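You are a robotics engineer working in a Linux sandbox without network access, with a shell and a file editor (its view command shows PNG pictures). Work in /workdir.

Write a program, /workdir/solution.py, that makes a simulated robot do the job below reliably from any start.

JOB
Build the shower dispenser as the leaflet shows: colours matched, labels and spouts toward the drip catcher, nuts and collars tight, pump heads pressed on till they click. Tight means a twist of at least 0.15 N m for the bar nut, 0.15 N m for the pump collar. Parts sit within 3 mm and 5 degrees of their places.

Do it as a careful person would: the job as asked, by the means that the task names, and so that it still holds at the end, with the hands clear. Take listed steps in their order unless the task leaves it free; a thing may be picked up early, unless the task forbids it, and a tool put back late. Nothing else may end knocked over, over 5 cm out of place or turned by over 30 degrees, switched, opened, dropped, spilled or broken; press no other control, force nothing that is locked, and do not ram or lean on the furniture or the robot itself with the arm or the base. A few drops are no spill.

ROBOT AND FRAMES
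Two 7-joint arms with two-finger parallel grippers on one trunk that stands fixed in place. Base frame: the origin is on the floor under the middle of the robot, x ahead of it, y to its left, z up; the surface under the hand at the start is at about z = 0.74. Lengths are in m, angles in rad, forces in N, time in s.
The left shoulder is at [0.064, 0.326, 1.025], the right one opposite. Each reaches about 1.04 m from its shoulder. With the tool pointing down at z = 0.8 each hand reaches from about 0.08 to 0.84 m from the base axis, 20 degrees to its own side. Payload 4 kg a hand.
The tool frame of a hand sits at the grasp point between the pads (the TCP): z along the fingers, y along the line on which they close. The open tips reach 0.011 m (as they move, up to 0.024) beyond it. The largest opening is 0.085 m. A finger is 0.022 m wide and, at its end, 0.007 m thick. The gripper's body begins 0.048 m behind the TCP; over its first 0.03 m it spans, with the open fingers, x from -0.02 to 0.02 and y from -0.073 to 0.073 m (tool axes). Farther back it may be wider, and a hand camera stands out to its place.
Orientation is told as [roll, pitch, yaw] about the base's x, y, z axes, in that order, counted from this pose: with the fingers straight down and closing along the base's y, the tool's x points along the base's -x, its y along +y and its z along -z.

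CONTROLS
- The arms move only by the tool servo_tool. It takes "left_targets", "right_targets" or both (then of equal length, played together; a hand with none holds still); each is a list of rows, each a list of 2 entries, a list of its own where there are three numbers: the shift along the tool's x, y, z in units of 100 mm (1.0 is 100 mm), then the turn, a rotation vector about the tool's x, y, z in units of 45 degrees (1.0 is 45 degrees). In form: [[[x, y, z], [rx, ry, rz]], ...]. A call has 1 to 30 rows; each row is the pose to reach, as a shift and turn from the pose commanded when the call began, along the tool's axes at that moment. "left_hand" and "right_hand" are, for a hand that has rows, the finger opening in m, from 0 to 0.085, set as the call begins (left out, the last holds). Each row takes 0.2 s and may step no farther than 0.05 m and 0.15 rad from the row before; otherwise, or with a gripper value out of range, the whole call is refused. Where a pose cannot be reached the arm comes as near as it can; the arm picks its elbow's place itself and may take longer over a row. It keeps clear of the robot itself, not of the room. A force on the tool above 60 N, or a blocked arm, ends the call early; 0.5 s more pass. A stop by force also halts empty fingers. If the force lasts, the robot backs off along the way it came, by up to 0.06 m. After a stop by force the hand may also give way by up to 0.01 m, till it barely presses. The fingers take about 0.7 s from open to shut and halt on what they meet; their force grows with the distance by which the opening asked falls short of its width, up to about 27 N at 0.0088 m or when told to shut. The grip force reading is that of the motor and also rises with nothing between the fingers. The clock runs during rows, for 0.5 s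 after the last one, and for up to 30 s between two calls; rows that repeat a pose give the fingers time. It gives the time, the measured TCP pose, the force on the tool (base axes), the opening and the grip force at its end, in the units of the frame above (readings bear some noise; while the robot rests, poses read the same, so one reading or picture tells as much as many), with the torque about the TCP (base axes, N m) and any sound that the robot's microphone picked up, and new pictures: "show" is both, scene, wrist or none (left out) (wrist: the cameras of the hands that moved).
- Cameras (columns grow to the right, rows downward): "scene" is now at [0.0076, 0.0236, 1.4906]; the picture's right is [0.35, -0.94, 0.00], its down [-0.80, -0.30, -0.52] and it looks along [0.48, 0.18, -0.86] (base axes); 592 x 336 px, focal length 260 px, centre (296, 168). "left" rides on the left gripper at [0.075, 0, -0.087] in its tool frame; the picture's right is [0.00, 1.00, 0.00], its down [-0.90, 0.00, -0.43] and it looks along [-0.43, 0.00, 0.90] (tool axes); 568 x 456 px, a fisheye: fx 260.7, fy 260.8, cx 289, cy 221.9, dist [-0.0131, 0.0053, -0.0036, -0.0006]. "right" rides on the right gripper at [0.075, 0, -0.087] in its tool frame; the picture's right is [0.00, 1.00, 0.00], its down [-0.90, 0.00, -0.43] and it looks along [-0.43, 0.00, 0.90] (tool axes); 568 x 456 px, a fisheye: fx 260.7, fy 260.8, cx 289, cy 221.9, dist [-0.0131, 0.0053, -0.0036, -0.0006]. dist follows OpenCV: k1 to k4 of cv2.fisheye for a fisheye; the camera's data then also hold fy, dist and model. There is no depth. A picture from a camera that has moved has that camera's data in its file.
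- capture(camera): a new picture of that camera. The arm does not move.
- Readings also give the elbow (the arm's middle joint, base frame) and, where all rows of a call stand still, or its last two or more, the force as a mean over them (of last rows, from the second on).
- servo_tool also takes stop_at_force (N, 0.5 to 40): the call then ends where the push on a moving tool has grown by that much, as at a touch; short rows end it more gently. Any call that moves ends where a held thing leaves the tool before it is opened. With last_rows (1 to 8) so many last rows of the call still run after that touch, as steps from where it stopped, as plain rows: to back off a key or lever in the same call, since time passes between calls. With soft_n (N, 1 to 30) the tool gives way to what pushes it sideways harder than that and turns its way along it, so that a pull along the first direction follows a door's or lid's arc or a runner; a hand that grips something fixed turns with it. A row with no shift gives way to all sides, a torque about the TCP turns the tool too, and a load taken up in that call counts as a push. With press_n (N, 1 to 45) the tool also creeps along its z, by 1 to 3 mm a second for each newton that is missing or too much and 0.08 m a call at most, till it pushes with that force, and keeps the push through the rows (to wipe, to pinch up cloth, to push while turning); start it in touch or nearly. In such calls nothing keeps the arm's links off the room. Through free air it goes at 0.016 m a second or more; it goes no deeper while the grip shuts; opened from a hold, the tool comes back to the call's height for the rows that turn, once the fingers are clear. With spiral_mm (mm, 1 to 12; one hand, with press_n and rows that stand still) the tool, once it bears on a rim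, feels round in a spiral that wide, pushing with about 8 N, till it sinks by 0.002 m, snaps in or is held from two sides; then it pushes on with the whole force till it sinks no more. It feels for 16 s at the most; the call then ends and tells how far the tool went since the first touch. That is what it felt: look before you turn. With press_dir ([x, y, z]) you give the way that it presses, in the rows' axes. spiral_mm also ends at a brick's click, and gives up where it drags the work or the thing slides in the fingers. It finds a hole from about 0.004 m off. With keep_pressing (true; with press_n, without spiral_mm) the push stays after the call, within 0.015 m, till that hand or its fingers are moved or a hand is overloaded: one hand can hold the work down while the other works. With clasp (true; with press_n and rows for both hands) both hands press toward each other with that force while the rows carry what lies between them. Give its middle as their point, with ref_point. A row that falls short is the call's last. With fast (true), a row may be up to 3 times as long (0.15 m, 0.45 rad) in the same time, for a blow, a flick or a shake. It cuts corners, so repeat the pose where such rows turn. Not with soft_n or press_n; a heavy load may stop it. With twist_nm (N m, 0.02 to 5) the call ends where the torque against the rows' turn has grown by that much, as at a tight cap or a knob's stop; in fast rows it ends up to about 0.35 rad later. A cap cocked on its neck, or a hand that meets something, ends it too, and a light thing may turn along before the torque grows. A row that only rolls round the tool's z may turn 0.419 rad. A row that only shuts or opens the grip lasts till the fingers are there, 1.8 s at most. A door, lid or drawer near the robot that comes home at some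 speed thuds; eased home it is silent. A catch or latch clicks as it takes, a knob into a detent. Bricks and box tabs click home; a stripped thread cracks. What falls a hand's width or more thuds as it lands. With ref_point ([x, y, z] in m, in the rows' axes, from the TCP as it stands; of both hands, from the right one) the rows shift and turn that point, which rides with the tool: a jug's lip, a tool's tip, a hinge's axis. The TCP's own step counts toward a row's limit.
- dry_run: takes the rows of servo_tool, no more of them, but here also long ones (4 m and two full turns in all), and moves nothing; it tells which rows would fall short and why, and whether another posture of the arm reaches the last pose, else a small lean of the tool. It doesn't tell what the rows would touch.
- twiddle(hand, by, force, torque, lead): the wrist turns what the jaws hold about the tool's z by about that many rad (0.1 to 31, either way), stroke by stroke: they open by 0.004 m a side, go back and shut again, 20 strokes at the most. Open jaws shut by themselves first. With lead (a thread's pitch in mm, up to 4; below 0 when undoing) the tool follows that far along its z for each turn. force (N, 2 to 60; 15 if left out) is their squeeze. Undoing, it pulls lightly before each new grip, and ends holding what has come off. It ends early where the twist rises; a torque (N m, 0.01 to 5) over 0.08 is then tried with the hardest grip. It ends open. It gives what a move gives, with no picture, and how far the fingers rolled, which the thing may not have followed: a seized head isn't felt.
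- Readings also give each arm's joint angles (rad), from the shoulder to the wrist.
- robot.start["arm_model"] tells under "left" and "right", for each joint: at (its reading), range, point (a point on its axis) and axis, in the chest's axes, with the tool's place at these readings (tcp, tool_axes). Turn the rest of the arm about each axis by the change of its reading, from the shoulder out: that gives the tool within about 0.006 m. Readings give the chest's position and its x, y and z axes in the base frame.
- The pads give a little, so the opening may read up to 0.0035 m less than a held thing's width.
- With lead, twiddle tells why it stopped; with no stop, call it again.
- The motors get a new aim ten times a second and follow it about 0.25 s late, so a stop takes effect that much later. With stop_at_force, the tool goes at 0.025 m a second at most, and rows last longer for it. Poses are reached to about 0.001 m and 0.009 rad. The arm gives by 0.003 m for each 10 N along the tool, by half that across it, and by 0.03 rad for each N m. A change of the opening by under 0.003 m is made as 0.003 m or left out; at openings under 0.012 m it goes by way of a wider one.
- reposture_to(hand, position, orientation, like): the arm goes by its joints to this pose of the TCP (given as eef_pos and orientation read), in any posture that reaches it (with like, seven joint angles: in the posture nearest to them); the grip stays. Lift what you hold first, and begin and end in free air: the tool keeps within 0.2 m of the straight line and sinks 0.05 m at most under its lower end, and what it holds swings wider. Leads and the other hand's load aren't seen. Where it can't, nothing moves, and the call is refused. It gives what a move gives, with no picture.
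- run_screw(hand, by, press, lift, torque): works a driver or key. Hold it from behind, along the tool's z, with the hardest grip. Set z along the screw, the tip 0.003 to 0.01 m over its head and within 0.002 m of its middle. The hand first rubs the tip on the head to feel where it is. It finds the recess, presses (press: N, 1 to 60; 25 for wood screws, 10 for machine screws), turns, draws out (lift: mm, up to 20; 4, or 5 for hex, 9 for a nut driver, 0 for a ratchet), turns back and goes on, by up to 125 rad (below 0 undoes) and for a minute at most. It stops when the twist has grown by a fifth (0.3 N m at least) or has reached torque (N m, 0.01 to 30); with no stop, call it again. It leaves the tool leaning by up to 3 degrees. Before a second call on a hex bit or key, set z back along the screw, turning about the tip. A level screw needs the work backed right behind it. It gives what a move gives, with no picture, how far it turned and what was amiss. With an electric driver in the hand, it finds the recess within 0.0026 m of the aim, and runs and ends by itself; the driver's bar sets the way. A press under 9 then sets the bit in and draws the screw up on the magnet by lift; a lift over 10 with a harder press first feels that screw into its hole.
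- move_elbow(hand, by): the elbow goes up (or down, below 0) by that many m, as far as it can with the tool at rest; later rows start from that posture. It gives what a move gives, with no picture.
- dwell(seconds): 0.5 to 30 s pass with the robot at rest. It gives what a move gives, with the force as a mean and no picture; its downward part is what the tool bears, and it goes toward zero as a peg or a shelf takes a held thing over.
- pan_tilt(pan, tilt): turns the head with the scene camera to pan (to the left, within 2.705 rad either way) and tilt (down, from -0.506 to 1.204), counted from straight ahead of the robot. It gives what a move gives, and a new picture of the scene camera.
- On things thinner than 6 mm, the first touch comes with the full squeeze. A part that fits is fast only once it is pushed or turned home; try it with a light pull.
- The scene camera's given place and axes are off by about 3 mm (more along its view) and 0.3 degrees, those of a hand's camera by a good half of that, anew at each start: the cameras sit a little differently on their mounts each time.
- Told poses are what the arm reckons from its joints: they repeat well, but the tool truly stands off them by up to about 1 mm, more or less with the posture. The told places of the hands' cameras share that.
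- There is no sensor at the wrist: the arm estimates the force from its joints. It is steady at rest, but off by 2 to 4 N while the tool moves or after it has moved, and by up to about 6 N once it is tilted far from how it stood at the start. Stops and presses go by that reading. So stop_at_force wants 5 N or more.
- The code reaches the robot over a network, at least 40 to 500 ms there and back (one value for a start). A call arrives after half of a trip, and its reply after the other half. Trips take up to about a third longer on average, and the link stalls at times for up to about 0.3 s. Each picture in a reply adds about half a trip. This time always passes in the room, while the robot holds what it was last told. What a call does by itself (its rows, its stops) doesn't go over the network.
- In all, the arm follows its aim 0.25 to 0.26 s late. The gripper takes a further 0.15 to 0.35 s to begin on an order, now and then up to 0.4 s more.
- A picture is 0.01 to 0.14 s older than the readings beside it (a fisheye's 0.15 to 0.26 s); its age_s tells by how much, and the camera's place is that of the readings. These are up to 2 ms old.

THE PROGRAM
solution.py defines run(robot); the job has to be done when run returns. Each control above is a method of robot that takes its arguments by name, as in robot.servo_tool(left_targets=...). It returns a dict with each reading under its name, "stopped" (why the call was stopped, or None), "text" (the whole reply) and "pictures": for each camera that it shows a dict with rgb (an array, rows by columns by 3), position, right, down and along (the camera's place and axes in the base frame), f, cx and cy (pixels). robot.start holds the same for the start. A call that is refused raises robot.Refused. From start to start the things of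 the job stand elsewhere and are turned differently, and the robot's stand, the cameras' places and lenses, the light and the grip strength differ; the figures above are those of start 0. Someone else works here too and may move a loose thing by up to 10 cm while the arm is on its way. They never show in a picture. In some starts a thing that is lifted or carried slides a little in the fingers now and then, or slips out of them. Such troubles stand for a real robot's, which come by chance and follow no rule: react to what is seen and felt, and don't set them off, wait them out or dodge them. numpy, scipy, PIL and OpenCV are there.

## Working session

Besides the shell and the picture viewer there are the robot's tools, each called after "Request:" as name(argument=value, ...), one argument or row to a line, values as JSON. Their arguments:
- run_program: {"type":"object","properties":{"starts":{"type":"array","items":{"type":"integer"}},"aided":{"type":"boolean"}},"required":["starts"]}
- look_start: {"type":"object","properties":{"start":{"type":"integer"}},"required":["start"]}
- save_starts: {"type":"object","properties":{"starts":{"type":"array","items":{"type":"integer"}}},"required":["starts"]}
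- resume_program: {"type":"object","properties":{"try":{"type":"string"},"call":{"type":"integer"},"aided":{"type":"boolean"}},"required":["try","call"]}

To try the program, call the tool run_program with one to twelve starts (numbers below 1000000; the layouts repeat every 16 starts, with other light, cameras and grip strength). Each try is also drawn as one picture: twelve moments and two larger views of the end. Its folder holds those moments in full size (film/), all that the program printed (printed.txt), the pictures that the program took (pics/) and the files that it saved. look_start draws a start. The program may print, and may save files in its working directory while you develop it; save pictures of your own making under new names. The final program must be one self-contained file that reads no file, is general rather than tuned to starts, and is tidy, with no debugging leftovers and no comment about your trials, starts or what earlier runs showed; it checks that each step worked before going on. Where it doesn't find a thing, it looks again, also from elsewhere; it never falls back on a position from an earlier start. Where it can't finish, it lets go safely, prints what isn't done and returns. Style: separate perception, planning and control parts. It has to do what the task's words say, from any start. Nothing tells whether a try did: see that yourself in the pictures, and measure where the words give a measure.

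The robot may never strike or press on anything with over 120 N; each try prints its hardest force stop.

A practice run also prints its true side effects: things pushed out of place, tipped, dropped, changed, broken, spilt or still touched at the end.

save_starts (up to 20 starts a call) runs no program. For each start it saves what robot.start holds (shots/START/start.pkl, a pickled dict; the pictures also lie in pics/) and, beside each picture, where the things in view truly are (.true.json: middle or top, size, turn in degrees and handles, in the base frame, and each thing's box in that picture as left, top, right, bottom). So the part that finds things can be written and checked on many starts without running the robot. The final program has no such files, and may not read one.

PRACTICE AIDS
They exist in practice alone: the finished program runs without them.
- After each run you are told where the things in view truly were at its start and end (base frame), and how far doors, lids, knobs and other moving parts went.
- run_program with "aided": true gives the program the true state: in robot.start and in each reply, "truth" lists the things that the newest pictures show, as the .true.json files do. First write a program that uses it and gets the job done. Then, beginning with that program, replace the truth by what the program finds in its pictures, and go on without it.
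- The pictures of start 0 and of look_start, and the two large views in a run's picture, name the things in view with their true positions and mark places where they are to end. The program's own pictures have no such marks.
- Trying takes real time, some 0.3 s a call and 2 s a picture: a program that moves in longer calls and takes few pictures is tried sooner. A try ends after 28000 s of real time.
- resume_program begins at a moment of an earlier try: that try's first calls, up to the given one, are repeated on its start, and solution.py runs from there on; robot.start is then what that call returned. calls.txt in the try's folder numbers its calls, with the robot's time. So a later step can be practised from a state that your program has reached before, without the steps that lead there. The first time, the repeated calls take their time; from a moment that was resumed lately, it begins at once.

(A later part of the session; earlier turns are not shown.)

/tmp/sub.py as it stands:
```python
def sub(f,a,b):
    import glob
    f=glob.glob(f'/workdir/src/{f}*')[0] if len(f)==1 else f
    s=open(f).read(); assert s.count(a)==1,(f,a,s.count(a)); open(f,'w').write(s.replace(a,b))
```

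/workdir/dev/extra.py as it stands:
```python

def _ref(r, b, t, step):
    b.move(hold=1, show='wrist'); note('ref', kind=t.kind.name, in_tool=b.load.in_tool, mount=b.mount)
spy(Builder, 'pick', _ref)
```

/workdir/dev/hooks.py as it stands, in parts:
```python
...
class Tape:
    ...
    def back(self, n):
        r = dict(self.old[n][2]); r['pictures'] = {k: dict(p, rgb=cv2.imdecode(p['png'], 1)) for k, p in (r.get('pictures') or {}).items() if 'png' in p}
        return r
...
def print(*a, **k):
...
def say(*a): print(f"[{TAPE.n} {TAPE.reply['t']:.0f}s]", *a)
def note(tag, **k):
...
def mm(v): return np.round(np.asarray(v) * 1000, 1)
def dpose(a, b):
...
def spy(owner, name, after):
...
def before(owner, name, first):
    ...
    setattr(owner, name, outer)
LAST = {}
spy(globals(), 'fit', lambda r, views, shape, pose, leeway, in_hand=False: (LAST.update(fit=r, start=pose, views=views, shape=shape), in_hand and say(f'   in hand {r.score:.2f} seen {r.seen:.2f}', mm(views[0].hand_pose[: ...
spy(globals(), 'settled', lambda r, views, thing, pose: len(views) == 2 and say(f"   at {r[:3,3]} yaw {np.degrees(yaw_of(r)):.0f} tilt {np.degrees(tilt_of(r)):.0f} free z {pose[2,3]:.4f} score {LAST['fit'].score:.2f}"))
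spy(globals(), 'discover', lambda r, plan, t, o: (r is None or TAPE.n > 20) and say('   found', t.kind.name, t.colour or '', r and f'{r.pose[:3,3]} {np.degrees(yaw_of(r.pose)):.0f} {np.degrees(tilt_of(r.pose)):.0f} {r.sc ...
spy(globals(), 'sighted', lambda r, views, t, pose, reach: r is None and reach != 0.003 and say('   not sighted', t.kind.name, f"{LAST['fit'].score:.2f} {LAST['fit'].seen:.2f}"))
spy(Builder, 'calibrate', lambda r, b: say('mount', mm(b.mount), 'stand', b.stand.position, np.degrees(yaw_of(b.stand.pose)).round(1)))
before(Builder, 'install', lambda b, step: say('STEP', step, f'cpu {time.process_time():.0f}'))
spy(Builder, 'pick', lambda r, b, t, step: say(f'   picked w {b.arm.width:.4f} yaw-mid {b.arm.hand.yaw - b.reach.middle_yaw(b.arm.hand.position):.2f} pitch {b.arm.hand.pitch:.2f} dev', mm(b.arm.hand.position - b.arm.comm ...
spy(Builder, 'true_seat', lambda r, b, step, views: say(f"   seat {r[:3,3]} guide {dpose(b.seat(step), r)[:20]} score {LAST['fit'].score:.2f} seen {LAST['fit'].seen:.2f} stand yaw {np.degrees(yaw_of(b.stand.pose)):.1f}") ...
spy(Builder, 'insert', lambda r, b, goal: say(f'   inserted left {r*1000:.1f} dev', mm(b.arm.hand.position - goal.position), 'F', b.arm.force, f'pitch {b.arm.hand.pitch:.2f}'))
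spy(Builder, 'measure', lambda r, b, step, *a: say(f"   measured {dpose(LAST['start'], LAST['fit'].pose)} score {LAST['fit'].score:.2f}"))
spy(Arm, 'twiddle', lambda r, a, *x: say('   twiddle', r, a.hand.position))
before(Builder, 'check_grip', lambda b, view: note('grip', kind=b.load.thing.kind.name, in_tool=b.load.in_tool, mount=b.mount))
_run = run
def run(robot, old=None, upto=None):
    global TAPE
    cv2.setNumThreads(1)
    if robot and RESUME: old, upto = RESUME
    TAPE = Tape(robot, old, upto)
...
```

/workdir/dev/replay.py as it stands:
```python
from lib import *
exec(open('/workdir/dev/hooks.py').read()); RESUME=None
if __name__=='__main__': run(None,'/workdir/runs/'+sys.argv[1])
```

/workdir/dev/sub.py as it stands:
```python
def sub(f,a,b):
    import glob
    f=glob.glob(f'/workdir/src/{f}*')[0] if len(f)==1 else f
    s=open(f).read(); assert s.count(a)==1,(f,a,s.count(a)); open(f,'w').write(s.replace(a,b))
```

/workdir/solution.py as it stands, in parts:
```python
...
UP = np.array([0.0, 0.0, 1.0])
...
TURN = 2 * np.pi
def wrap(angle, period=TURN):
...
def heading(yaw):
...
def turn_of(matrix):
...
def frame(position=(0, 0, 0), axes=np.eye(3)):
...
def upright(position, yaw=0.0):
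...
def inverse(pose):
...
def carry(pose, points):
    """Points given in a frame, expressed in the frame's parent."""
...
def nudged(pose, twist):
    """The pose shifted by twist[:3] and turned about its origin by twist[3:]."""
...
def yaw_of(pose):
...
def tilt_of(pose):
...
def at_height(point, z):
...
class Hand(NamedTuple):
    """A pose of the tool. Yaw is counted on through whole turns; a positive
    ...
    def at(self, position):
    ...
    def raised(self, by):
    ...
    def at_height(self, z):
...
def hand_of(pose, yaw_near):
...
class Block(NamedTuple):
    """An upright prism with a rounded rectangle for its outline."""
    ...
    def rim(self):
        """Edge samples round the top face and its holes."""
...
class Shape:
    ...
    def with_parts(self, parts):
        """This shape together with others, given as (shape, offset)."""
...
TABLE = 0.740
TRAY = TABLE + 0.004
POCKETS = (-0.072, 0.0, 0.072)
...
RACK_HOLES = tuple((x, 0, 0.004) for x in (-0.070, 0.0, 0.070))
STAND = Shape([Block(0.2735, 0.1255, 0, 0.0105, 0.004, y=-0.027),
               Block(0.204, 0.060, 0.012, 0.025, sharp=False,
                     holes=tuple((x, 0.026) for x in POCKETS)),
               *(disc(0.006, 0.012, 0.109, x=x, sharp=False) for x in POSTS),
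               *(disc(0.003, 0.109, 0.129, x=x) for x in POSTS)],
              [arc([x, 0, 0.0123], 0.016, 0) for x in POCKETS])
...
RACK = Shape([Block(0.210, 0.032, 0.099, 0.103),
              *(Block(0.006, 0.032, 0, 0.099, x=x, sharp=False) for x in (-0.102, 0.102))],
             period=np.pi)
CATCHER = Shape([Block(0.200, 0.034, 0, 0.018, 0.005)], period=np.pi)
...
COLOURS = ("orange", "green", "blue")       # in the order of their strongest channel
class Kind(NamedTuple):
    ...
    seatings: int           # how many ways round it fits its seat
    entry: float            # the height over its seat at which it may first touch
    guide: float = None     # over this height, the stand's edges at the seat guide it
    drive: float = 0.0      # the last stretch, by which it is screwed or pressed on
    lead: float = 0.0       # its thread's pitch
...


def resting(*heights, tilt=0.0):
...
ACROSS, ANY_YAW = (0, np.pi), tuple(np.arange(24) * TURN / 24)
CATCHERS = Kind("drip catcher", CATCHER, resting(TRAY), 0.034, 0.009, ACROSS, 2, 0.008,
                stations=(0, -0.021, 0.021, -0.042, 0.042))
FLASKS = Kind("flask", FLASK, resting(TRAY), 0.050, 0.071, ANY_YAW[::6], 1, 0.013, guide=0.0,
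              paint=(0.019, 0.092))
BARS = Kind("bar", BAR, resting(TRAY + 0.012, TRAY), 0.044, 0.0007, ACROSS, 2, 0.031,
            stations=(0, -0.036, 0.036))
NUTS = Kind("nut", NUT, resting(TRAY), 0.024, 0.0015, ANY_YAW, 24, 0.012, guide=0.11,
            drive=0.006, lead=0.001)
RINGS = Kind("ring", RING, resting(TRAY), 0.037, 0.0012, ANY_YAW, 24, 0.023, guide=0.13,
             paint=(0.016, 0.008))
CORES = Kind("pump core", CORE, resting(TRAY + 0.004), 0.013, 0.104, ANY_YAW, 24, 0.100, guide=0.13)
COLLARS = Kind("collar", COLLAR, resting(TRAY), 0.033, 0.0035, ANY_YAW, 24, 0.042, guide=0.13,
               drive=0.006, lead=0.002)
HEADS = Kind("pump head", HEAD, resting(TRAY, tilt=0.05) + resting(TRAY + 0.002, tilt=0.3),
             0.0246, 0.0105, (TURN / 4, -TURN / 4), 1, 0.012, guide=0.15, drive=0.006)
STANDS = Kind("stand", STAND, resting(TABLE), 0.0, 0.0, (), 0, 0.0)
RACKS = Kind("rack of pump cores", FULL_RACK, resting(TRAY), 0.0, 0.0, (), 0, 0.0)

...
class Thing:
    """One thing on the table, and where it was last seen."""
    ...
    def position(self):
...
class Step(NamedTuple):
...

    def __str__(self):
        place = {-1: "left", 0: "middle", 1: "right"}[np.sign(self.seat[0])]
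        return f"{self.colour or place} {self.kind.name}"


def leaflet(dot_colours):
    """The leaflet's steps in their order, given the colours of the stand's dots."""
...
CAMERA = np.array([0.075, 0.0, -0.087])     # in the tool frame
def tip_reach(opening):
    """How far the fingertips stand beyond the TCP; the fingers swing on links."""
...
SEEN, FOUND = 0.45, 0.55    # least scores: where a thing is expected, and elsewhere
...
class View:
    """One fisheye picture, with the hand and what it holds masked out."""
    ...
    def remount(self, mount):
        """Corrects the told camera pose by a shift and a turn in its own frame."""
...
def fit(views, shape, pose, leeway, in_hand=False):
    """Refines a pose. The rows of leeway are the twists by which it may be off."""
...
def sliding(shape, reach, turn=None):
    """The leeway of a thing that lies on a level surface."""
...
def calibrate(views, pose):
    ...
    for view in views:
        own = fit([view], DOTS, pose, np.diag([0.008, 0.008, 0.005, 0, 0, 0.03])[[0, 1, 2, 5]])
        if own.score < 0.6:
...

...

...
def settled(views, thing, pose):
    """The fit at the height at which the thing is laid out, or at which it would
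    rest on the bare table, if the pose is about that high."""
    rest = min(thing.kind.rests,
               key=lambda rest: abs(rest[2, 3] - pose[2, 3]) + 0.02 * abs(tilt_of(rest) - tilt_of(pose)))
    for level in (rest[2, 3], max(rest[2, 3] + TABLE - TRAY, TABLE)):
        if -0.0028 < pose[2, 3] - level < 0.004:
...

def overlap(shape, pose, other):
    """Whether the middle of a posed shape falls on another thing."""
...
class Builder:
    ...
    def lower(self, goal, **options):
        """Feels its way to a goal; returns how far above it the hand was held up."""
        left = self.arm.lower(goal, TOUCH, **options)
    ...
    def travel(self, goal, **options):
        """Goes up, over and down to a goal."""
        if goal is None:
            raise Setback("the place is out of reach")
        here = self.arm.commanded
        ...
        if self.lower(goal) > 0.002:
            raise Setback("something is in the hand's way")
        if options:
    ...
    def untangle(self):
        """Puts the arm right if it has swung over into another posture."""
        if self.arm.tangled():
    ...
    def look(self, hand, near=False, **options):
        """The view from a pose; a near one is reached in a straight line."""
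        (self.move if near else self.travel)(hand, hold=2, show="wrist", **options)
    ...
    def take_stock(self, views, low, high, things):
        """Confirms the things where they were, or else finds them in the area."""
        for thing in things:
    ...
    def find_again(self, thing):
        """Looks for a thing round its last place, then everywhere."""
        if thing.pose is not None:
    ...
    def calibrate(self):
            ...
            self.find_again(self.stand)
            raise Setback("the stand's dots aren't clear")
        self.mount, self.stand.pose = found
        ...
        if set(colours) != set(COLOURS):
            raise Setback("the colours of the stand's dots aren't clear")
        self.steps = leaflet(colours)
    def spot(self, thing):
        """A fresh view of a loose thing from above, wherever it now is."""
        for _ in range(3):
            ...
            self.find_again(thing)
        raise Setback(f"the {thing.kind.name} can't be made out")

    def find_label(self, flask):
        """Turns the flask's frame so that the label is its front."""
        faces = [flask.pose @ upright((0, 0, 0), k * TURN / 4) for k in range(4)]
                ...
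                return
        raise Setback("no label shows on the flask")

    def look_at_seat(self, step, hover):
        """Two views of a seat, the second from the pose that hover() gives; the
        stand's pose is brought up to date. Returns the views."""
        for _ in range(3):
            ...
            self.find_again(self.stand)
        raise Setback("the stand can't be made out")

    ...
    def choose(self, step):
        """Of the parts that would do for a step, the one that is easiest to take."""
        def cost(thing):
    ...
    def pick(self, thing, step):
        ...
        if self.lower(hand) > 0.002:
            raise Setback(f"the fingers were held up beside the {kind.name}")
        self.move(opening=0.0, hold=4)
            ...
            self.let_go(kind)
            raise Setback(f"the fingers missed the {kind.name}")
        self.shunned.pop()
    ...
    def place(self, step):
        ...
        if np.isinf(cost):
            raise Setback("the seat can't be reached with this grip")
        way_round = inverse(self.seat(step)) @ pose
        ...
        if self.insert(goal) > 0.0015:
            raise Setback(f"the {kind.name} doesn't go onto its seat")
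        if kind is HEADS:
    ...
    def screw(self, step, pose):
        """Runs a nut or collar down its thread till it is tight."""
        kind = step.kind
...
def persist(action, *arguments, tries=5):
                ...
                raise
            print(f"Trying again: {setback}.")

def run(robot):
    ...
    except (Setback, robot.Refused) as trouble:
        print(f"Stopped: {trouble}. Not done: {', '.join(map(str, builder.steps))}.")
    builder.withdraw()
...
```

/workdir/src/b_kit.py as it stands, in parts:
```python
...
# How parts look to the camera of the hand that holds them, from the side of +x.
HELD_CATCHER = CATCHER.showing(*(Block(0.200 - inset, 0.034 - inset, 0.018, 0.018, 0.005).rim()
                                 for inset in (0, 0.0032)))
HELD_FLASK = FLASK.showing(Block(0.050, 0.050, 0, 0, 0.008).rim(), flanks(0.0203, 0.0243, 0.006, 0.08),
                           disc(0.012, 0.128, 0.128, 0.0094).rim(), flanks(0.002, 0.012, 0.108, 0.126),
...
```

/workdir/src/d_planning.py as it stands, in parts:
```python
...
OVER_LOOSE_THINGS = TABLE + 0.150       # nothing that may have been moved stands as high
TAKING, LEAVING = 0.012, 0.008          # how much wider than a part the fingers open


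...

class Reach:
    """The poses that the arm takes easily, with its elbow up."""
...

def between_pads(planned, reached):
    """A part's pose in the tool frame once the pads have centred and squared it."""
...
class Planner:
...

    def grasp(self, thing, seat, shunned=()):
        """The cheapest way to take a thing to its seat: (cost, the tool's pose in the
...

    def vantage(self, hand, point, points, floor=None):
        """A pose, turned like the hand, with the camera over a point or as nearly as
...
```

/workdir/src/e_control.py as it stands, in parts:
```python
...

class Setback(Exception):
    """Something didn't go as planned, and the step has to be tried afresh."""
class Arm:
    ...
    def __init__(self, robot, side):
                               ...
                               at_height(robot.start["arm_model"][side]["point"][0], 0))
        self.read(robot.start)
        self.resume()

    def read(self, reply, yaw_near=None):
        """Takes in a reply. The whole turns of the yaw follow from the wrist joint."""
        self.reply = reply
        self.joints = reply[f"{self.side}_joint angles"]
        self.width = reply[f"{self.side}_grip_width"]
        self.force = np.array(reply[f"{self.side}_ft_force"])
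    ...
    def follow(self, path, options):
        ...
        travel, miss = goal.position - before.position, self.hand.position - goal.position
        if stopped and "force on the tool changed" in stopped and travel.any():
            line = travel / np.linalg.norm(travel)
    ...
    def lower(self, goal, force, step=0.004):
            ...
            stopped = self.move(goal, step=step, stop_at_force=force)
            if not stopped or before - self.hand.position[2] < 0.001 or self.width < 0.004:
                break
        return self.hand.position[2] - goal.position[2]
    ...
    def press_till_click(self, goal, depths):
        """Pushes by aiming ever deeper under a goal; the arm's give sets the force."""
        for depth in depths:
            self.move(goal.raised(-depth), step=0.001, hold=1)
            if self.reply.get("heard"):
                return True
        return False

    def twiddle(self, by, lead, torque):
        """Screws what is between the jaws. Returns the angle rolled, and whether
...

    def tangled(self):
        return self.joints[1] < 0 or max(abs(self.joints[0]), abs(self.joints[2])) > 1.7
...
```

View /tmp/a.png

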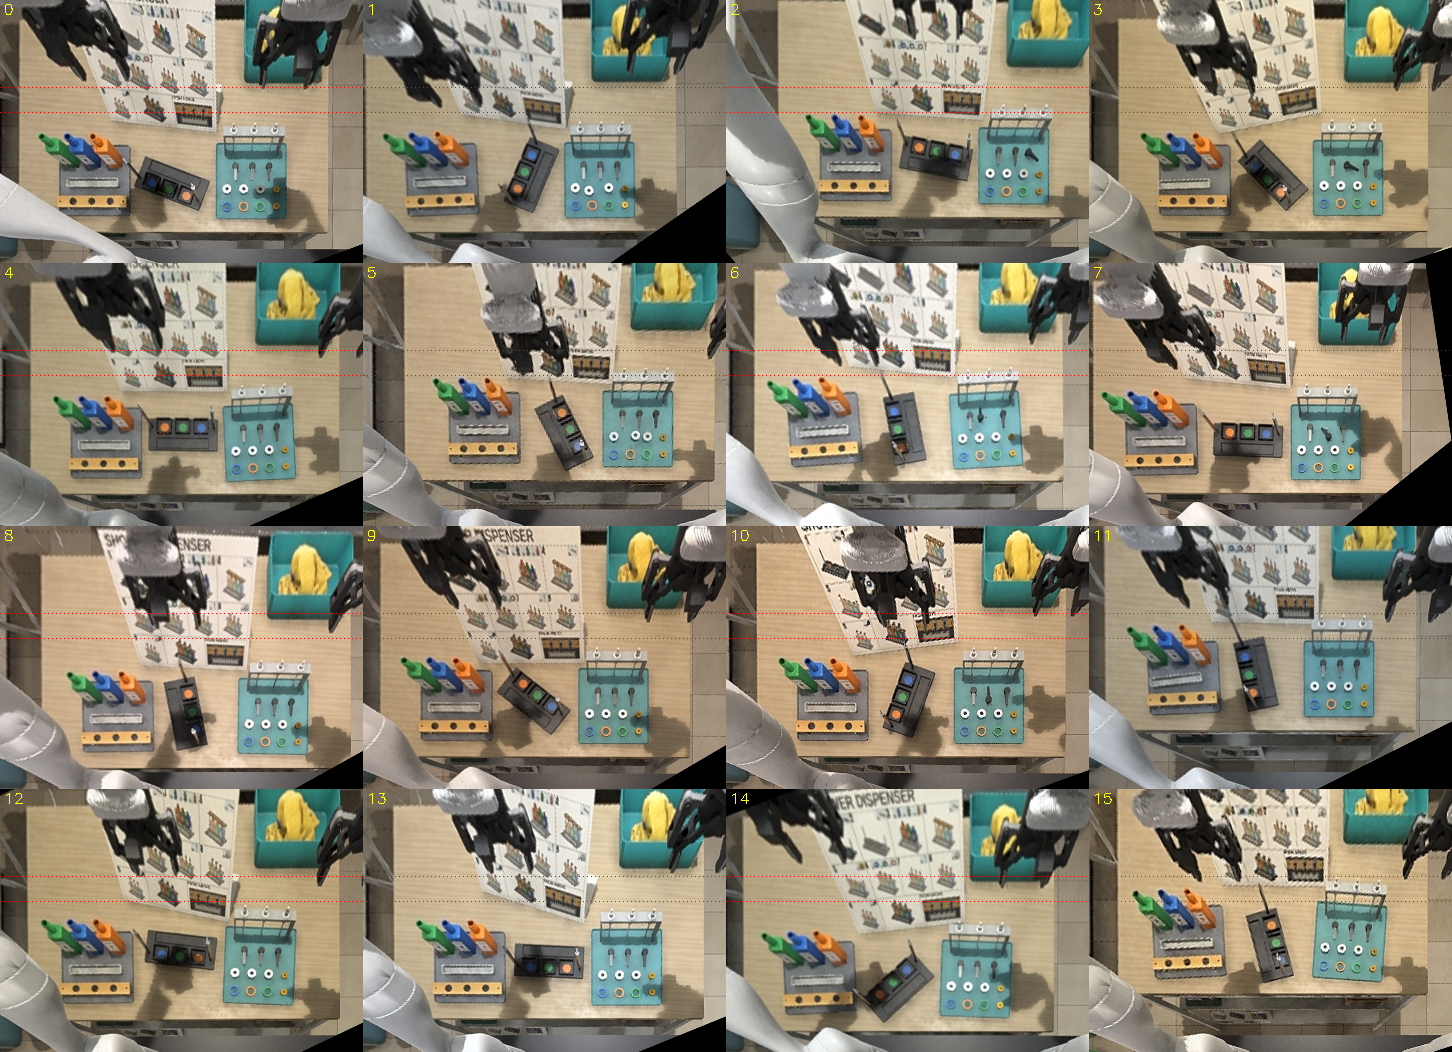

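```bash
cd /workdir; mkdir -p old; cp -r src old/src1; cat > /tmp/e1.py <<'E'
from sub import sub
# ---- kit
sub('b','''    entry: float            # the height over its seat at which it may first touch
''','''    entry: float            # the height over its seat at which it may first touch
    caught: float           # from this height over its seat, it drops in by itself
''')
sub('b','''ACROSS, 2, 0.008,
                stations=(0, -0.021, 0.021, -0.042, 0.042), held=HELD_CATCHER)''','''ACROSS, 2, 0.008, 0.010,
                stations=(0, -0.021, 0.021, -0.042, 0.042))''')
sub('b','ANY_YAW[::6], 1, 0.013, guide','ANY_YAW[::6], 1, 0.013, 0.008, guide')
sub('b','ACROSS, 2, 0.031,','ACROSS, 2, 0.031, 0.012,')
sub('b','ANY_YAW, 24, 0.012, guide=0.11','ANY_YAW, 24, 0.012, 0.003, guide=0.11')
sub('b','ANY_YAW, 24, 0.023, guide','ANY_YAW, 24, 0.023, 0.012, guide')
sub('b','ANY_YAW, 24, 0.100, guide','ANY_YAW, 24, 0.100, 0.015, guide')
sub('b','ANY_YAW, 24, 0.042, guide','ANY_YAW, 24, 0.042, 0.005, guide')
sub('b','1, 0.012, guide=0.15','1, 0.012, 0.003, guide=0.15')
sub('b','''resting(TABLE), 0.0, 0.0, (), 0, 0.0)''','''resting(TABLE), 0.0, 0.0, (), 0, 0.0, 0.0)''')
sub('b','''resting(TRAY), 0.0, 0.0, (), 0, 0.0)''','''resting(TRAY), 0.0, 0.0, (), 0, 0.0, 0.0)''')
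sub('b','''HELD_CATCHER = CATCHER.showing(*(Block(0.200 - inset, 0.034 - inset, 0.018, 0.018, 0.005).rim()
                                 for inset in (0, 0.0032)))
''','')
sub('b','''
    def __str__(self):
        place = {-1: "left", 0: "middle", 1: "right"}[np.sign(self.seat[0])]
        return f"{self.colour or place} {self.kind.name}"
''','''
    def __str__(self):
        return f"{self.colour or ''} {self.kind.name}".strip()
''')
# ---- perception
sub('c','''    """The fit at the height at which the thing is laid out, or at which it would
    rest on the bare table, if the pose is about that high."""
''','''    """The fit at the height at which the thing is laid out, or at which it would
    rest on the bare table, if the pose is about that high."""
    if thing.kind is STANDS:
        return upright(at_height(pose[:3, 3], TABLE), yaw_of(pose))
''')
sub('c','''np.diag([0.008, 0.008, 0.005, 0, 0, 0.03])''','''np.diag([0.008, 0.008, 0.007, 0, 0, 0.03])''')
sub('c','''def overlap(shape''','''def seated(views, kind, pose):
    """The fit of a part that was set down at this pose and may have been held up."""
    long_and_flat = [np.r_[0, 0, 0, 0.02 * pose[:3, 1]]] if kind.shape.period == np.pi else []
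    fits = [fit(views, kind.shape, nudged(pose, np.r_[UP * rise, 0, 0, 0]),
                np.vstack([sliding(kind.shape, 0.003), [0, 0, 0.004, 0, 0, 0], *long_and_flat]))
            for rise in (0.0, 0.006, 0.012)]
    best = max(fits, key=lambda found: found.score - 5 * abs(found.pose[2, 3] - pose[2, 3]))
    return best if best.score > SEEN and best.seen > 0.15 else None


def overlap(shape''')
# ---- planning
sub('d','''TAKING, LEAVING = 0.012, 0.008          # how much wider than a part the fingers open
''','''TAKING, LEAVING, SNUG = 0.012, 0.008, 0.006     # by how much the fingers open round a part
SIGHT_LINE = np.linspace(CAMERA, (0, 0, 0.025), 60)
''')
sub('d','''class Reach:''','''class Grasp(NamedTuple):
    cost: float
    tool: np.ndarray = None     # the tool's pose in the thing's frame
    opening: float = None
    blind: bool = False         # whether something hides the thing from the camera


class Reach:''')
s=open('/workdir/src/d_planning.py').read()
a=s.index('    def grasp(self'); b=s.index('    def vantage(')
s=s[:a]+'''    def takings(self, thing, shunned):
        """The ways to take a thing. Hands like the shunned ones have failed before."""
        kind = thing.kind
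        for yaw, lean, station in product(kind.grips, self.LEANS, kind.stations):
            tool = frame((station, 0, 0)) @ grip(kind, yaw, lean)
            hand, load = self.reach.hand(thing.pose @ tool), Load(thing, inverse(tool), thing.pose)
            for slack, price in ((TAKING, 0.0), (SNUG, 1.0)):
                cost = self.cost(hand, load, slack) + price
                if np.isfinite(cost):
                    blind = self.relief.headroom(SIGHT_LINE, peek(hand, thing))[:, 1].min() < 0
                    cost += 2 * abs(lean) + 10 * abs(station) + 1.5 * blind
                    cost += sum(np.cos(hand.yaw - other.yaw) ** 2 for other in shunned)
                    yield Grasp(cost, tool, kind.span + slack, blind)

    def grasp(self, thing, seat, shunned=()):
        """The cheapest way to take a thing to its seat."""
        best = Grasp(np.inf)
        for option in sorted(self.takings(thing, shunned), key=lambda option: option.cost):
            if option.cost >= best.cost - 0.1:
                break
            cost = option.cost + self.seating(Load(thing, inverse(option.tool), thing.pose), seat)[0]
            if cost < best.cost:
                best = option._replace(cost=cost)
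        return best

'''+s[b:]
open('/workdir/src/d_planning.py','w').write(s)
sub('d','''def between_pads(''','''def peek(hand, thing):
    """The hand raised from a grasp till the fingertips are just over the thing."""
    top = carry(thing.pose, thing.shape.hull)[:, 2].max()
    return hand.raised(top + 0.012 - carry(hand.pose, (0, 0, tip_reach(thing.kind.span)))[2])


def between_pads(''')
# ---- control
sub('e','''            if not stopped or before - self.hand.position[2] < 0.001 or self.width < 0.004:
''','''            if TOUCHED not in (stopped or "") or before - self.hand.position[2] < 0.001:
''')
sub('e','''if stopped and "force on the tool changed" in stopped and travel.any():''','''if stopped and TOUCHED in stopped and travel.any():''')
sub('e','''class Setback(Exception):''','''TOUCHED, LOST_HOLD = "force on the tool changed", "left the tool"     # in the robot's replies


class Setback(Exception):''')
sub('e','''        self.read(robot.start)
''','''        self.clicks = 0
        self.read(robot.start)
''')
sub('e','''        self.reply = reply
''','''        self.reply = reply
        self.clicks += any(sound in str(reply.get("heard")) for sound in ("snap", "click"))
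''')
sub('e','''        for depth in depths:
            self.move(goal.raised(-depth), step=0.001, hold=1)
            if self.reply.get("heard"):
                return True
        return False
''','''        before = self.clicks
        for depth in depths:
            if self.clicks == before:
                self.move(goal.raised(-depth), step=0.001, hold=1)
''')
E
dev/py /tmp/e1.py
cat > src/f_job.py <<'E'


class Carrier:
    """Moves the left hand, and what it holds, among the known things."""

    TOUCH = 6.0     # the lightest touch that the arm feels reliably

    def __init__(self, arm, scene):
        self.arm, self.scene, self.load = arm, scene, None

    def bulk(self):
        return bulk(self.arm.width, self.load)

    def move(self, goal=None, **options):
        stopped = self.arm.move(goal, **options)
        self.check_load()
        if stopped:
            raise Setback(stopped)

    def lower(self, goal, **options):
        """Feels its way to a goal; returns how far above it the hand was held up."""
        left = self.arm.lower(goal, self.TOUCH, **options)
        self.check_load()
        return left

    def check_load(self):
        if self.load and (self.arm.width < 0.004 or LOST_HOLD in (self.arm.reply["stopped"] or "")):
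            load, self.load = self.load, None
            load.thing.pose = upright(at_height(carry(self.arm.hand.pose, load.in_tool[:3, 3]), TRAY))
            raise Setback(f"the {load.thing.kind.name} slipped out of the fingers")

    def travel(self, goal, **options):
        """Goes up, over and down to a goal."""
        if goal is None:
            raise Setback("the place is out of reach")
        here = self.arm.commanded
        points = np.vstack([self.bulk(), bulk(options.get("opening", self.arm.width))])
        cruise = self.scene.planner().relief.cruise_height(points, here, goal)
        if here.position[2] < cruise - 0.003:
            self.move(here.at_height(cruise))
        if goal.position[2] >= cruise - 0.003:
            return self.move(goal, **options)
        self.move(goal.at_height(cruise), opening=options.pop("opening", None))
        if self.lower(goal) > 0.002:
            raise Setback("something is in the hand's way")
        if options:
            self.move(**options)

    def rise(self):
        self.move(self.arm.commanded.at_height(max(self.arm.hand.position[2], 1.05)))

    def untangle(self):
        """Puts the arm right if it has swung over into another posture."""
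        if self.arm.tangled():
            self.rise()
            self.arm.unwind()

    def take(self, thing, tool):
        """Comes down round a thing, to the tool pose in its frame, and grips it."""
        kind, hand = thing.kind, hand_of(thing.pose @ tool, self.arm.commanded.yaw)
        self.move(hand.at_height(self.arm.commanded.position[2]))
        if self.lower(hand) > 0.002:
            raise Setback(f"the fingers were held up beside the {kind.name}")
        opening = self.arm.width
        self.move(opening=0.0, hold=4)
        if abs(self.arm.width - kind.span) > 0.003:
            self.move(opening=opening, hold=4)
            raise Setback(f"the fingers missed the {kind.name}")
        in_tool = between_pads(inverse(tool), inverse(self.arm.hand.pose) @ thing.pose)
        self.load, thing.pose = Load(thing, in_tool, thing.pose), None

    def insert(self, goal):
        """Lowers the load onto a seat, feeling round where it catches. Returns how
        far above the seat it stays."""
        beyond = 0.002
        left = self.lower(goal.raised(-beyond), step=0.0025) - beyond
        if left > 0.0025:
            self.arm.feel_round(8, 2.5)
            self.check_load()
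            left = self.lower(self.arm.commanded.at_height(goal.position[2] - beyond), step=0.0025) - beyond
        return left

    def let_go(self, pose):
        """Opens the fingers; the load is expected to settle at the pose."""
        thing, self.load = self.load.thing, None
        thing.pose = pose
        self.move(opening=thing.kind.span + LEAVING, hold=4)

    def put_down(self, pose):
        """Sets the load down on the table, so that it can be taken afresh."""
        hand = self.scene.reach.hand(pose @ inverse(self.load.in_tool))
        self.travel(hand.raised(0.03 + self.load.thing.kind.entry))
        self.lower(hand.raised(-0.006))
        self.let_go(pose)


# =============================================================================
# Looking: which pictures to take, and what they mean for the scene
# =============================================================================

class Scout:
    """Takes pictures and keeps the scene up to date."""

    def __init__(self, carrier):
        self.carrier, self.arm, self.scene = carrier, carrier.arm, carrier.scene
        self.reach, self.stand = self.scene.reach, self.scene.stand
        self.mount = np.zeros(6)

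    def look(self, hand, near=False, **options):
        """The view from a pose; a near one is reached in a straight line."""
        (self.carrier.move if near else self.carrier.travel)(hand, hold=2, show="wrist", **options)
        pose, load = self.arm.hand.pose, self.carrier.load
        held = load and (load.thing.shape, pose @ load.in_tool)
        return View(self.arm.reply["pictures"]["left"], self.mount, pose, self.arm.width, held)

    def take_stock(self, views, low, high, things):
        """Confirms the things where they were, or else finds them in the area."""
        for thing in things:
            found = thing.pose is not None and sighted(views, thing, thing.pose, 0.005)
            thing.pose = settled(views, thing, found.pose) if found and found.score > FOUND else None
        plan = Plan(views, low, high)
        for thing in things:
            if thing.pose is None:
                found = discover(plan, thing, self.scene.known())
                thing.pose = settled(views, thing, found.pose) if found else None

    def survey(self, things):
        """Looks over the whole table for those of the things that aren't found, and
        again from elsewhere if need be. Returns the last views."""
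        views = []
        for shift in ((0, 0), (0, 0.10), (0.05, -0.06)):
            missing = [thing for thing in things if thing.pose is None]
            if missing:
                views = [self.look(hand) for hand in survey_hands(shift) if self.reach.allows(hand)]
                self.take_stock(views, *TABLE_AREA, missing)
        for thing in things:
            if thing.pose is None:
                raise Setback(f"the {thing.kind.name} isn't to be seen")
        return views

    def find_again(self, thing):
        """Looks for a thing round its last place, then everywhere."""
        if thing.pose is not None:
            centre, planner = thing.position, self.scene.planner()
            back = self.reach.middle_yaw(centre)
            places = [centre + 0.07 * heading(back + k * TURN / 4) for k in (1, 2, 3)]
            hands = [planner.overlook(place, self.carrier.bulk(), floor=0.99) for place in places]
            span = 0.13 + thing.shape.radius
            self.take_stock([self.look(hand) for hand in hands if hand], centre - span, centre + span, [thing])
        self.survey([thing])

    def calibrate(self):
        """Measures the camera's mount on the stand's dots. Returns their colours."""
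        high, low = calibration_hands(self.reach, self.stand.pose)
        views = [self.look(hand) for hand in high]
        found = None
        if views and sighted(views[-1:], self.stand, self.stand.pose, 0.008):
            self.carrier.travel(low[0])
            views += [self.look(hand, near=True) for hand in low]
            found = calibrate(views, self.stand.pose)
        if not found:
            self.find_again(self.stand)
            raise Setback("the stand's dots aren't clear")
        self.mount, self.stand.pose = found
        colours = [colour_at(views, self.stand.pose @ frame((x, 0, 0)), 0.010, 0.012) for x in POCKETS]
        if set(colours) != set(COLOURS):
            raise Setback("the colours of the stand's dots aren't clear")
        return colours

    def find_everything(self):
        """Finds the stand, calibrates on it, and then finds the parts. Returns the
        colours of the stand's dots."""
        views = self.survey([self.stand])
        colours = persist(self.calibrate)
        for view in views:
            view.remount(self.mount)
        parts = [self.scene.rack, *self.scene.loose]
        self.take_stock(views, *TABLE_AREA, parts)
        self.survey(parts)
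        self.scene.unpack_rack()
        return colours

    def spot(self, thing):
        """A fresh view of a loose thing from above, wherever it now is."""
        for _ in range(3):
            if thing.pose is not None:
                aside = 0.04 * heading(self.reach.middle_yaw(thing.position) + TURN / 4)
                point = thing.position + aside * (thing.kind is CORES)
                opening = thing.kind.span + TAKING
                view = self.look(self.scene.planner().overlook(point, bulk(opening)), opening=opening)
                found = sighted([view], thing, thing.pose, 0.006)
                if found:
                    thing.pose = frame(at_height(found.pose[:3, 3], thing.position[2]), found.pose[:3, :3])
                    return view
            self.find_again(thing)
        raise Setback(f"the {thing.kind.name} can't be made out")

    def find_label(self, flask):
        """Turns the flask's frame so that the label is its front."""
        faces = [flask.pose @ upright((0, 0, 0), k * TURN / 4) for k in range(4)]
        for pose in sorted(faces, key=lambda pose: -pose[:3, 1] @ (flask.position - self.arm.shoulder)):
            hand = self.scene.planner().overlook(carry(pose, (0, -0.11, 0)), self.carrier.bulk(),
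                                                 yaw=yaw_of(pose) + TURN / 4)
            if hand and has_label(self.look(hand), pose):
                flask.pose = pose
                return
        raise Setback("no label shows on the flask")

    def close_in(self, thing, grasp, first_view):
        """Brings the open fingers just over a thing and refines its pose from there."""
        hand = peek(self.reach.hand(thing.pose @ grasp.tool), thing)
        views = [first_view, self.look(hand, opening=grasp.opening)]
        found = sighted(views[1:], thing, thing.pose, 0.003) and sighted(views, thing, thing.pose, 0.003)
        if found:
            thing.pose = settled(views, thing, found.pose)
        elif not grasp.blind:
            raise Setback(f"the {thing.kind.name} isn't where it was")

    def look_at_seat(self, step, hover):
        """Two views of a seat, the second from the pose that hover() gives; the
        stand's pose is brought up to date. Returns the views."""
        for _ in range(3):
            aside = 0.06 * hover().pose[:3, 1] * (step.kind is BARS)
            point = self.scene.start(step)[:3, 3] + aside
            views = [self.look(self.scene.planner().vantage(hover(), point, self.carrier.bulk()))]
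            if self.follow_stand(views):
                views.append(self.look(hover()))
                if self.follow_stand(views[1:]) and self.follow_stand(views, 0.001):
                    return views
            self.find_again(self.stand)
        raise Setback("the stand can't be made out")

    def follow_stand(self, views, reach=0.006):
        found = fit(views, self.stand.shape, self.stand.pose, sliding(STAND, reach))
        if found.score > FOUND:
            self.stand.pose = found.pose
        return found.score > FOUND

    def true_start(self, step, views):
        """Where the step's part is to be set, centred on what guides it there."""
        start, edges = self.scene.start(step), self.stand.shape.edges
        if step.kind.guide is None:
            return start
        near = np.hypot(edges[:, 0] - step.seat[0], edges[:, 1] - step.seat[1]) < 0.0175
        guide = self.stand.shape.showing(edges[near & (edges[:, 2] > step.kind.guide)])
        found = fit(views, guide, self.stand.pose, sliding(guide, 0.002)[:2])
        return found.pose @ inverse(self.stand.pose) @ start if found.score > SEEN else start

    def check_grip(self, view):
        """Measures how the load lies in the fingers. A catcher shows too little of that."""
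        load = self.carrier.load
        if load.thing.kind is not CATCHERS:
            found = grip_seen(view, load.thing.kind, view.hand_pose @ load.in_tool)
            if found.score > SEEN:
                self.carrier.load = load._replace(in_tool=inverse(view.hand_pose) @ found.pose)

    def inspect(self, thing):
        """Measures a part that the hand has just left on the stand. Returns whether
        it was seen there."""
        here, planner, points = self.arm.commanded, self.scene.planner(), self.carrier.bulk()
        above = here.at_height(planner.relief.cruise_height(points, here, here) + 0.01)
        views = [self.look(above, near=True)]
        for turn in (0, TURN / 4, -TURN / 4):
            hand = planner.overlook(thing.position, points, yaw=here.yaw + turn)
            views += [self.look(hand)] if hand else []
            self.follow_stand(views[-2:])
            found = seated(views[-2:], thing.kind, thing.pose)
            if found:
                thing.pose = found.pose
                return True
        return False


# =============================================================================
# The job
# =============================================================================

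def persist(action, *arguments, tries=5):
    for left in reversed(range(tries)):
        try:
            return action(*arguments)
        except Setback as setback:
            if not left:
                raise
            print(f"Trying again: {setback}.")


class Builder:
    """Carries out the leaflet's steps."""

    TIGHTENING = 0.25   # N m

    def __init__(self, robot):
        self.robot, self.arm = robot, Arm(robot, "left")
        self.scene = Scene(Reach(self.arm.shoulder))
        self.carrier = Carrier(self.arm, self.scene)
        self.scout = Scout(self.carrier)
        self.steps = leaflet(COLOURS)
        self.begin_step()

    def begin_step(self):
        self.part = None    # the part that has been taken for the step
        self.on_seat = False
        self.shunned = []   # the grasps that have failed
        self.fumbles = 0    # how often it hasn't gone onto its seat with this grip

    def build(self):
        right = Arm(self.robot, "right")
        right.move(right.hand.at_height(max(right.hand.position[2], 1.15)))
        right.move(right.hand.at((0.25, -0.58, 1.15)))
        self.carrier.untangle()
        self.steps = leaflet(self.scout.find_everything())
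        while self.steps:
            persist(self.install, self.steps[0], tries=10)
            self.scene.fitted(self.part, self.steps.pop(0))
            self.begin_step()

    def install(self, step):
        """Takes a step on from wherever it stands."""
        if not self.on_seat:
            if self.carrier.load and self.fumbles >= 2:
                self.put_back()
            if not self.carrier.load:
                self.pick(self.part or self.choose(step), step)
            self.place(step)
        if step.kind.lead:
            self.screw(step)
        elif step.kind.drive:
            self.press(step)

    def choose(self, step):
        """Of the parts that would do for a step, the one that is easiest to take."""
        def cost(thing):
            return np.inf if thing.pose is None else self.grasp(thing, step).cost

        options = [thing for thing in self.scene.loose
                   if thing.kind is step.kind and thing.colour == step.colour]
        return min(options, key=cost) if len(options) > 1 else options[0]

    def grasp(self, thing, step):
        return self.scene.planner(but=thing).grasp(thing, self.scene.start(step), self.shunned)

    def pick(self, thing, step):
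        self.carrier.untangle()
        view = self.scout.spot(thing)
        if thing.kind is FLASKS:
            self.scout.find_label(thing)
        grasp = self.grasp(thing, step)
        if grasp.tool is None:
            self.scout.find_again(thing)
            raise Setback(f"there is no room to grasp the {thing.kind.name}")
        self.shunned.append(self.scene.reach.hand(thing.pose @ grasp.tool))
        self.scout.close_in(thing, grasp, view)
        self.carrier.take(thing, grasp.tool)
        self.part, self.shunned, self.fumbles = thing, [], 0
        self.clicks = self.arm.clicks
        self.scene.vacated(self.carrier.load)

    def put_back(self):
        self.carrier.put_down(self.scene.parking(self.carrier.load))

    def place(self, step):
        """Sets the load on its seat, lets go, and checks how it sits."""
        kind, carrier, scene = step.kind, self.carrier, self.scene
        self.fumbles += 1
        cost, pose = scene.planner().seating(carrier.load, scene.start(step))
        if np.isinf(cost):
            raise Setback("the seat can't be reached with this grip")
        way_round = inverse(scene.start(step)) @ pose

        def hand_for(start):
            return scene.reach.hand(start @ way_round @ inverse(carrier.load.in_tool))

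        def hover():
            return hand_for(scene.start(step)).raised(kind.entry - kind.drive + 0.025)

        views = self.scout.look_at_seat(step, hover)
        self.scout.check_grip(views[-1])
        start = self.scout.true_start(step, views)
        goal = hand_for(start)
        carrier.move(goal.raised(kind.entry - kind.drive + 0.005))
        if carrier.insert(goal) > kind.caught:
            raise Setback(f"the {kind.name} doesn't go onto its seat")
        carrier.let_go(start)
        if not (self.scout.inspect(self.part) and scene.sits(self.part, step, kind.drive)):
            raise Setback(f"the {kind.name} doesn't sit right")
        self.on_seat = True

    def screw(self, step):
        """Runs a nut or collar down its thread till it is tight."""
        kind, part = step.kind, self.part
        centre = at_height(part.position, self.scene.start(step)[2, 3])
        hand = Hand(centre + grip(kind, 0, 0)[:3, 3], self.scene.reach.middle_yaw(centre))
        self.carrier.travel(hand, opening=kind.span + TAKING)
        thread = TURN * kind.drive / kind.lead
        rolled, tight = self.arm.screw(thread + 3 * TURN, kind.lead, self.TIGHTENING)
        part.pose = frame(centre - UP * kind.drive)
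        seen = self.scout.inspect(part)
        if not tight or (rolled < 0.8 * thread and not (seen and self.scene.sits(part, step))):
            self.carrier.travel(hand.raised(part.position[2] - centre[2]))
            self.arm.screw(-rolled - TURN, -kind.lead, self.TIGHTENING)
            self.on_seat, part.pose = False, frame(centre)
            self.carrier.move(opening=kind.span + LEAVING, hold=4)
            raise Setback(f"the {kind.name} doesn't run down tight")

    def press(self, step):
        """Presses a head on with the shut fingertips till it clicks."""
        part, seat = self.part, self.scene.seat(step)
        top = at_height(part.position, seat[2, 3] + part.shape.top)
        home = Hand(top + UP * tip_reach(0), self.scene.reach.middle_yaw(top))
        if self.arm.clicks == self.clicks:
            self.carrier.travel(home.raised(step.kind.drive + 0.006), opening=0.0)
            self.arm.press_till_click(home, (0.0005, 0.003, 0.0055))
        part.pose = frame(at_height(top, seat[2, 3]), part.pose[:3, :3])
        seen = self.scout.inspect(part)
        if self.arm.clicks == self.clicks and not (seen and self.scene.sits(part, step)):
            self.on_seat = False
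            raise Setback("the pump head doesn't click")

    def withdraw(self):
        """Puts down what the hand still holds and takes it clear."""
        for action in ([self.put_back] if self.carrier.load else []) + [self.carrier.rise]:
            try:
                action()
            except (Setback, self.robot.Refused) as trouble:
                print(f"While withdrawing: {trouble}.")


def run(robot):
    builder = Builder(robot)
    try:
        builder.build()
    except (Setback, robot.Refused) as trouble:
        print(f"Stopped: {trouble}. Not done: {', '.join(map(str, builder.steps))}.")
    builder.withdraw()
E
cat >> src/d_planning.py <<'E'


class Scene:
    """What is known of the things on the table. A thing that is in the hand, or
    hasn't been found, has no pose."""

    def __init__(self, reach):
        self.reach = reach
        self.stand, self.rack = Thing(STANDS), Thing(RACKS)
        self.loose = [Thing(BARS), Thing(CATCHERS),
                      *(Thing(kind, colour) for kind in (FLASKS, RINGS) for colour in COLOURS),
                      *(Thing(kind) for kind in [COLLARS] * 3 + [HEADS] * 3 + [NUTS] * 2)]
        self.vacant = []    # flat places from which parts have been taken

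    def unpack_rack(self):
        self.rack.shape = RACK
        self.loose += [Thing(CORES, pose=self.rack.pose @ frame(hole)) for hole in RACK_HOLES]

    def fitted(self, part, step):
        self.loose.remove(part)
        self.stand.shape = self.stand.shape.with_parts([(part.shape, step.seat)])

    def vacated(self, load):
        if load.thing.kind in (FLASKS, RINGS, COLLARS) and abs(load.taken_from[2, 3] - TRAY) < 0.002:
            self.vacant.append(load.taken_from[:3, 3])

    def known(self, but=None):
        return [thing for thing in (self.stand, self.rack, *self.loose)
                if thing.pose is not None and thing is not but]

    def planner(self, but=None):
        return Planner(self.reach, self.known(but))

    def seat(self, step):
        return self.stand.pose @ frame(step.seat)

    def start(self, step):
        """The pose from which the step's part is screwed or pressed on, or its seat."""
        return self.seat(step) @ frame(UP * step.kind.drive)

    def sits(self, part, step, raised=0.0):
        """Whether a part is on its seat, or above it by no more than it may be raised."""
        off = inverse(self.seat(step)) @ part.pose
        period = part.shape.period
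        ends = off[2, 3] + abs(off[2, 0]) * part.shape.radius
        return (np.hypot(*off[:2, 3]) < 0.0035 and ends < raised + 0.0027
                and (not period or abs(wrap(yaw_of(off), period)) < 0.07))

    def parking(self, load):
        """Where to put a load down: where it was, but a head not back on its peg."""
        if load.thing.kind is HEADS:
            return upright(self.vacant[-1], yaw_of(load.taken_from))
        return load.taken_from
E
cat > /tmp/e2.py <<'E'
from sub import sub
s=open('/workdir/src/e_control.py').read()
a=s.index('    def twiddle(self'); b=s.index('    def tangled(')
s=s[:a]+'''    def screw(self, by, lead, torque):
        """Turns what is between the jaws, by up to an angle. Returns the angle rolled,
        and whether the twist rose to the torque."""
        rolled, stopped = 0.0, ""
        for _ in range(8):
            turn = np.copysign(min(abs(by) - rolled, 31), by)
            self.read(self.robot.twiddle(hand=self.side, by=turn, force=15, torque=torque, lead=lead * 1000))
            rolled += abs(self.reply.get("fingers rolled", 0.0))
            stopped = self.reply["stopped"] or ""
            if rolled > abs(by) - 1 or "rose to the torque" in stopped or "off" in stopped.split():
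                break
        self.resume()
        return rolled, "rose to the torque" in stopped

'''+s[b:]
open('/workdir/src/e_control.py','w').write(s)
s=open('/workdir/dev/hooks.py').read()
a=s.index("LAST = {}"); b=s.index("_run = run")
s=s[:a]+'''LAST = {}
spy(globals(), 'fit', lambda r, views, shape, pose, leeway, in_hand=False: LAST.update(fit=r, start=pose, views=views, shape=shape))
spy(globals(), 'grip_seen', lambda r, view, kind, pose: say(f'   in hand {r.score:.2f} seen {r.seen:.2f} foot', mm(view.hand_pose[:3,:3].T @ (r.pose[:3,3] - pose[:3,3])), np.round(np.degrees(view.hand_pose[:3,:3].T @ turn_of(r.pose[:3,:3] @ pose[:3,:3].T)), 1)))
spy(globals(), 'settled', lambda r, views, thing, pose: len(views) == 2 and say(f"   at {r[:3,3]} yaw {np.degrees(yaw_of(r)):.0f} tilt {np.degrees(tilt_of(r)):.0f} free z {pose[2,3]:.4f} score {LAST['fit'].score:.2f}"))
spy(globals(), 'discover', lambda r, plan, t, o: (r is None or TAPE.n > 30) and say('   found', t.kind.name, t.colour or '', r and f'{r.pose[:3,3]} {np.degrees(yaw_of(r.pose)):.0f} {np.degrees(tilt_of(r.pose)):.0f} {r.score:.2f}'))
spy(globals(), 'sighted', lambda r, views, t, pose, reach: r is None and (reach != 0.003 or pose is t.pose) and say('   not sighted', t.kind.name, f"{LAST['fit'].score:.2f} {LAST['fit'].seen:.2f}"))
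spy(globals(), 'seated', lambda r, views, kind, pose: say('   measured', r and f"{dpose(pose, r.pose)} score {r.score:.2f} seen {r.seen:.2f}"))
spy(Scout, 'calibrate', lambda r, b: say('mount', mm(b.mount), 'stand', b.stand.position, np.degrees(yaw_of(b.stand.pose)).round(1)))
before(Builder, 'install', lambda b, step: say('STEP', step, step.seat[0], f'cpu {time.process_time():.0f}'))
before(Scout, 'close_in', lambda s, t, g, v: (g.blind or g.cost > 3 or g.opening < t.kind.span + .01) and say(f'   grasp cost {g.cost:.1f} blind {g.blind} slack {g.opening - t.kind.span:.3f}'))
spy(Builder, 'pick', lambda r, b, t, step: say(f'   picked w {b.arm.width:.4f} yaw-mid {b.arm.hand.yaw - b.scene.reach.middle_yaw(b.arm.hand.position):.2f} pitch {b.arm.hand.pitch:.2f} dev', mm(b.arm.hand.position - b.arm.commanded.position)))
spy(Scout, 'true_start', lambda r, b, step, views: say(f"   seat {r[:3,3]} guide {mm((inverse(b.scene.start(step)) @ r)[:2,3])} score {LAST['fit'].score:.2f} stand yaw {np.degrees(yaw_of(b.stand.pose)):.1f}"))
spy(Carrier, 'insert', lambda r, b, goal: say(f'   inserted left {r*1000:.1f} dev', mm(b.arm.hand.position - goal.position), 'F', b.arm.force, f'pitch {b.arm.hand.pitch:.2f}'))
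spy(Scene, 'sits', lambda r, s, part, step, *a: say('   sits', r, dpose(s.seat(step), part.pose)))
spy(Arm, 'screw', lambda r, a, *x: say('   screwed', r, a.hand.position))
spy(Arm, 'press_till_click', lambda r, a, g, d: say('   pressed', mm(a.hand.position - g.position), 'F', a.force))
before(Scout, 'check_grip', lambda b, view: note('grip', kind=b.carrier.load.thing.kind.name, in_tool=b.carrier.load.in_tool, mount=b.mount))
'''+s[b:]
open('/workdir/dev/hooks.py','w').write(s)
E
dev/py /tmp/e2.py; rm dev/extra.py; dev/build; cat /tmp/t5.py; cat /tmp/t7.py; grep -c "" solution.py
```

```text
from lib import *
import mont
for s in map(int,sys.argv[1:]):
    V,T=data(s); P=Plan(V['survey'],(0.15,-0.45),(0.80,0.9)); t0=time.time()
    things=[Thing(STANDS),Thing(RACKS),Thing(BARS),Thing(CATCHERS),*(Thing(k,c) for k in (FLASKS,RINGS) for c in COLOURS),*(Thing(k) for k in [COLLARS]*3+[HEADS]*3+[NUTS]*2)]
    out=[]
    for t in things:
        f=discover(P,t,[o for o in things if o.pose is not None])
        if f: t.pose=f.pose
        out.append(f"{t.kind.name[:4]}{(t.colour or '')[:1]} "+(f"{f.score:.2f}"+(f"/{np.degrees(tilt_of(f.pose)):.0f}" if t.kind is HEADS else '') if f else 'NONE'))
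    st=things[0]; vs=closest_views(V['survey'],STAND,st.pose)
    print(s,f'{time.time()-t0:.0f}s',' '.join(out),[colour_at(vs,st.pose@frame((x,0,0)),.01,.012) for x in POCKETS])
    for t in T:
        q=truth_pose(t)
        if 'core' not in t['name'] and min(spacing(q[:3,3],o.position) for o in things if o.pose is not None)>.005: print('   miss',t['name'],t['centre'],t['tilt'],round(min(spacing(q[:3,3],o.position) for o in things if o.pose is not None),3))
from lib import *
# plan every step on every data layout
CAL=pickle.load(open('dev/cal.pkl','rb'))
for s in map(int,sys.argv[1:]):
    V,T=data(s,CAL[s-16][0]); P=Plan(V['survey'],(0.15,-0.45),(0.80,0.9))
    things=[Thing(STANDS),Thing(RACKS),Thing(BARS),Thing(CATCHERS),*(Thing(k,c) for k in (FLASKS,RINGS) for c in COLOURS),*(Thing(k) for k in [COLLARS]*3+[HEADS]*3+[NUTS]*2)]
    for t in things:
        t.pose=settled(V['survey'],t,discover(P,t,[o for o in things if o.pose is not None]).pose)
        if t.kind is FLASKS: t.pose=upright(t.position,wrap(yaw_of(t.pose),np.pi/2)-np.pi/2)
    st,rack=things[:2]; rack.shape=RACK; things+=[Thing(CORES,pose=rack.pose@frame(h)) for h in RACK_HOLES]
    R=Reach(np.array([.06,.33,1.025])); out=[]; t0=time.time()
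    for step in leaflet(COLOURS):
        t=[t for t in things if t.kind is step.kind and t.colour==step.colour][0]; things.remove(t)
        pl=Planner(R,things); seat=st.pose@frame(step.seat+UP*step.kind.drive); g=pl.grasp(t,seat)
        if g is None: out.append(f'{step} NONE')
        else:
            h=R.hand(t.pose@g); L=Load(t,inverse(g),t.pose); c,p=pl.seating(L,seat)
            out.append(f"{step.kind.name.split()[-1][:3]}{'' if abs(t.position[2]-step.kind.rests[0][2,3])<1e-4 else '!'} {pl.cost(h,L,TAKING):.1f}/{c:.1f}"+(f' p{h.pitch:.2f}' if abs(h.pitch)>.1 else '')+(f' x{g[0,3]:.3f}' if step.kind in (CATCHERS,BARS) and abs(g[0,3])>.001 else ''))
        st.shape=st.shape.with_parts([(t.shape,step.seat)])
    print(s,f'{time.time()-t0:.0f}s','|'.join(out))
1756
```

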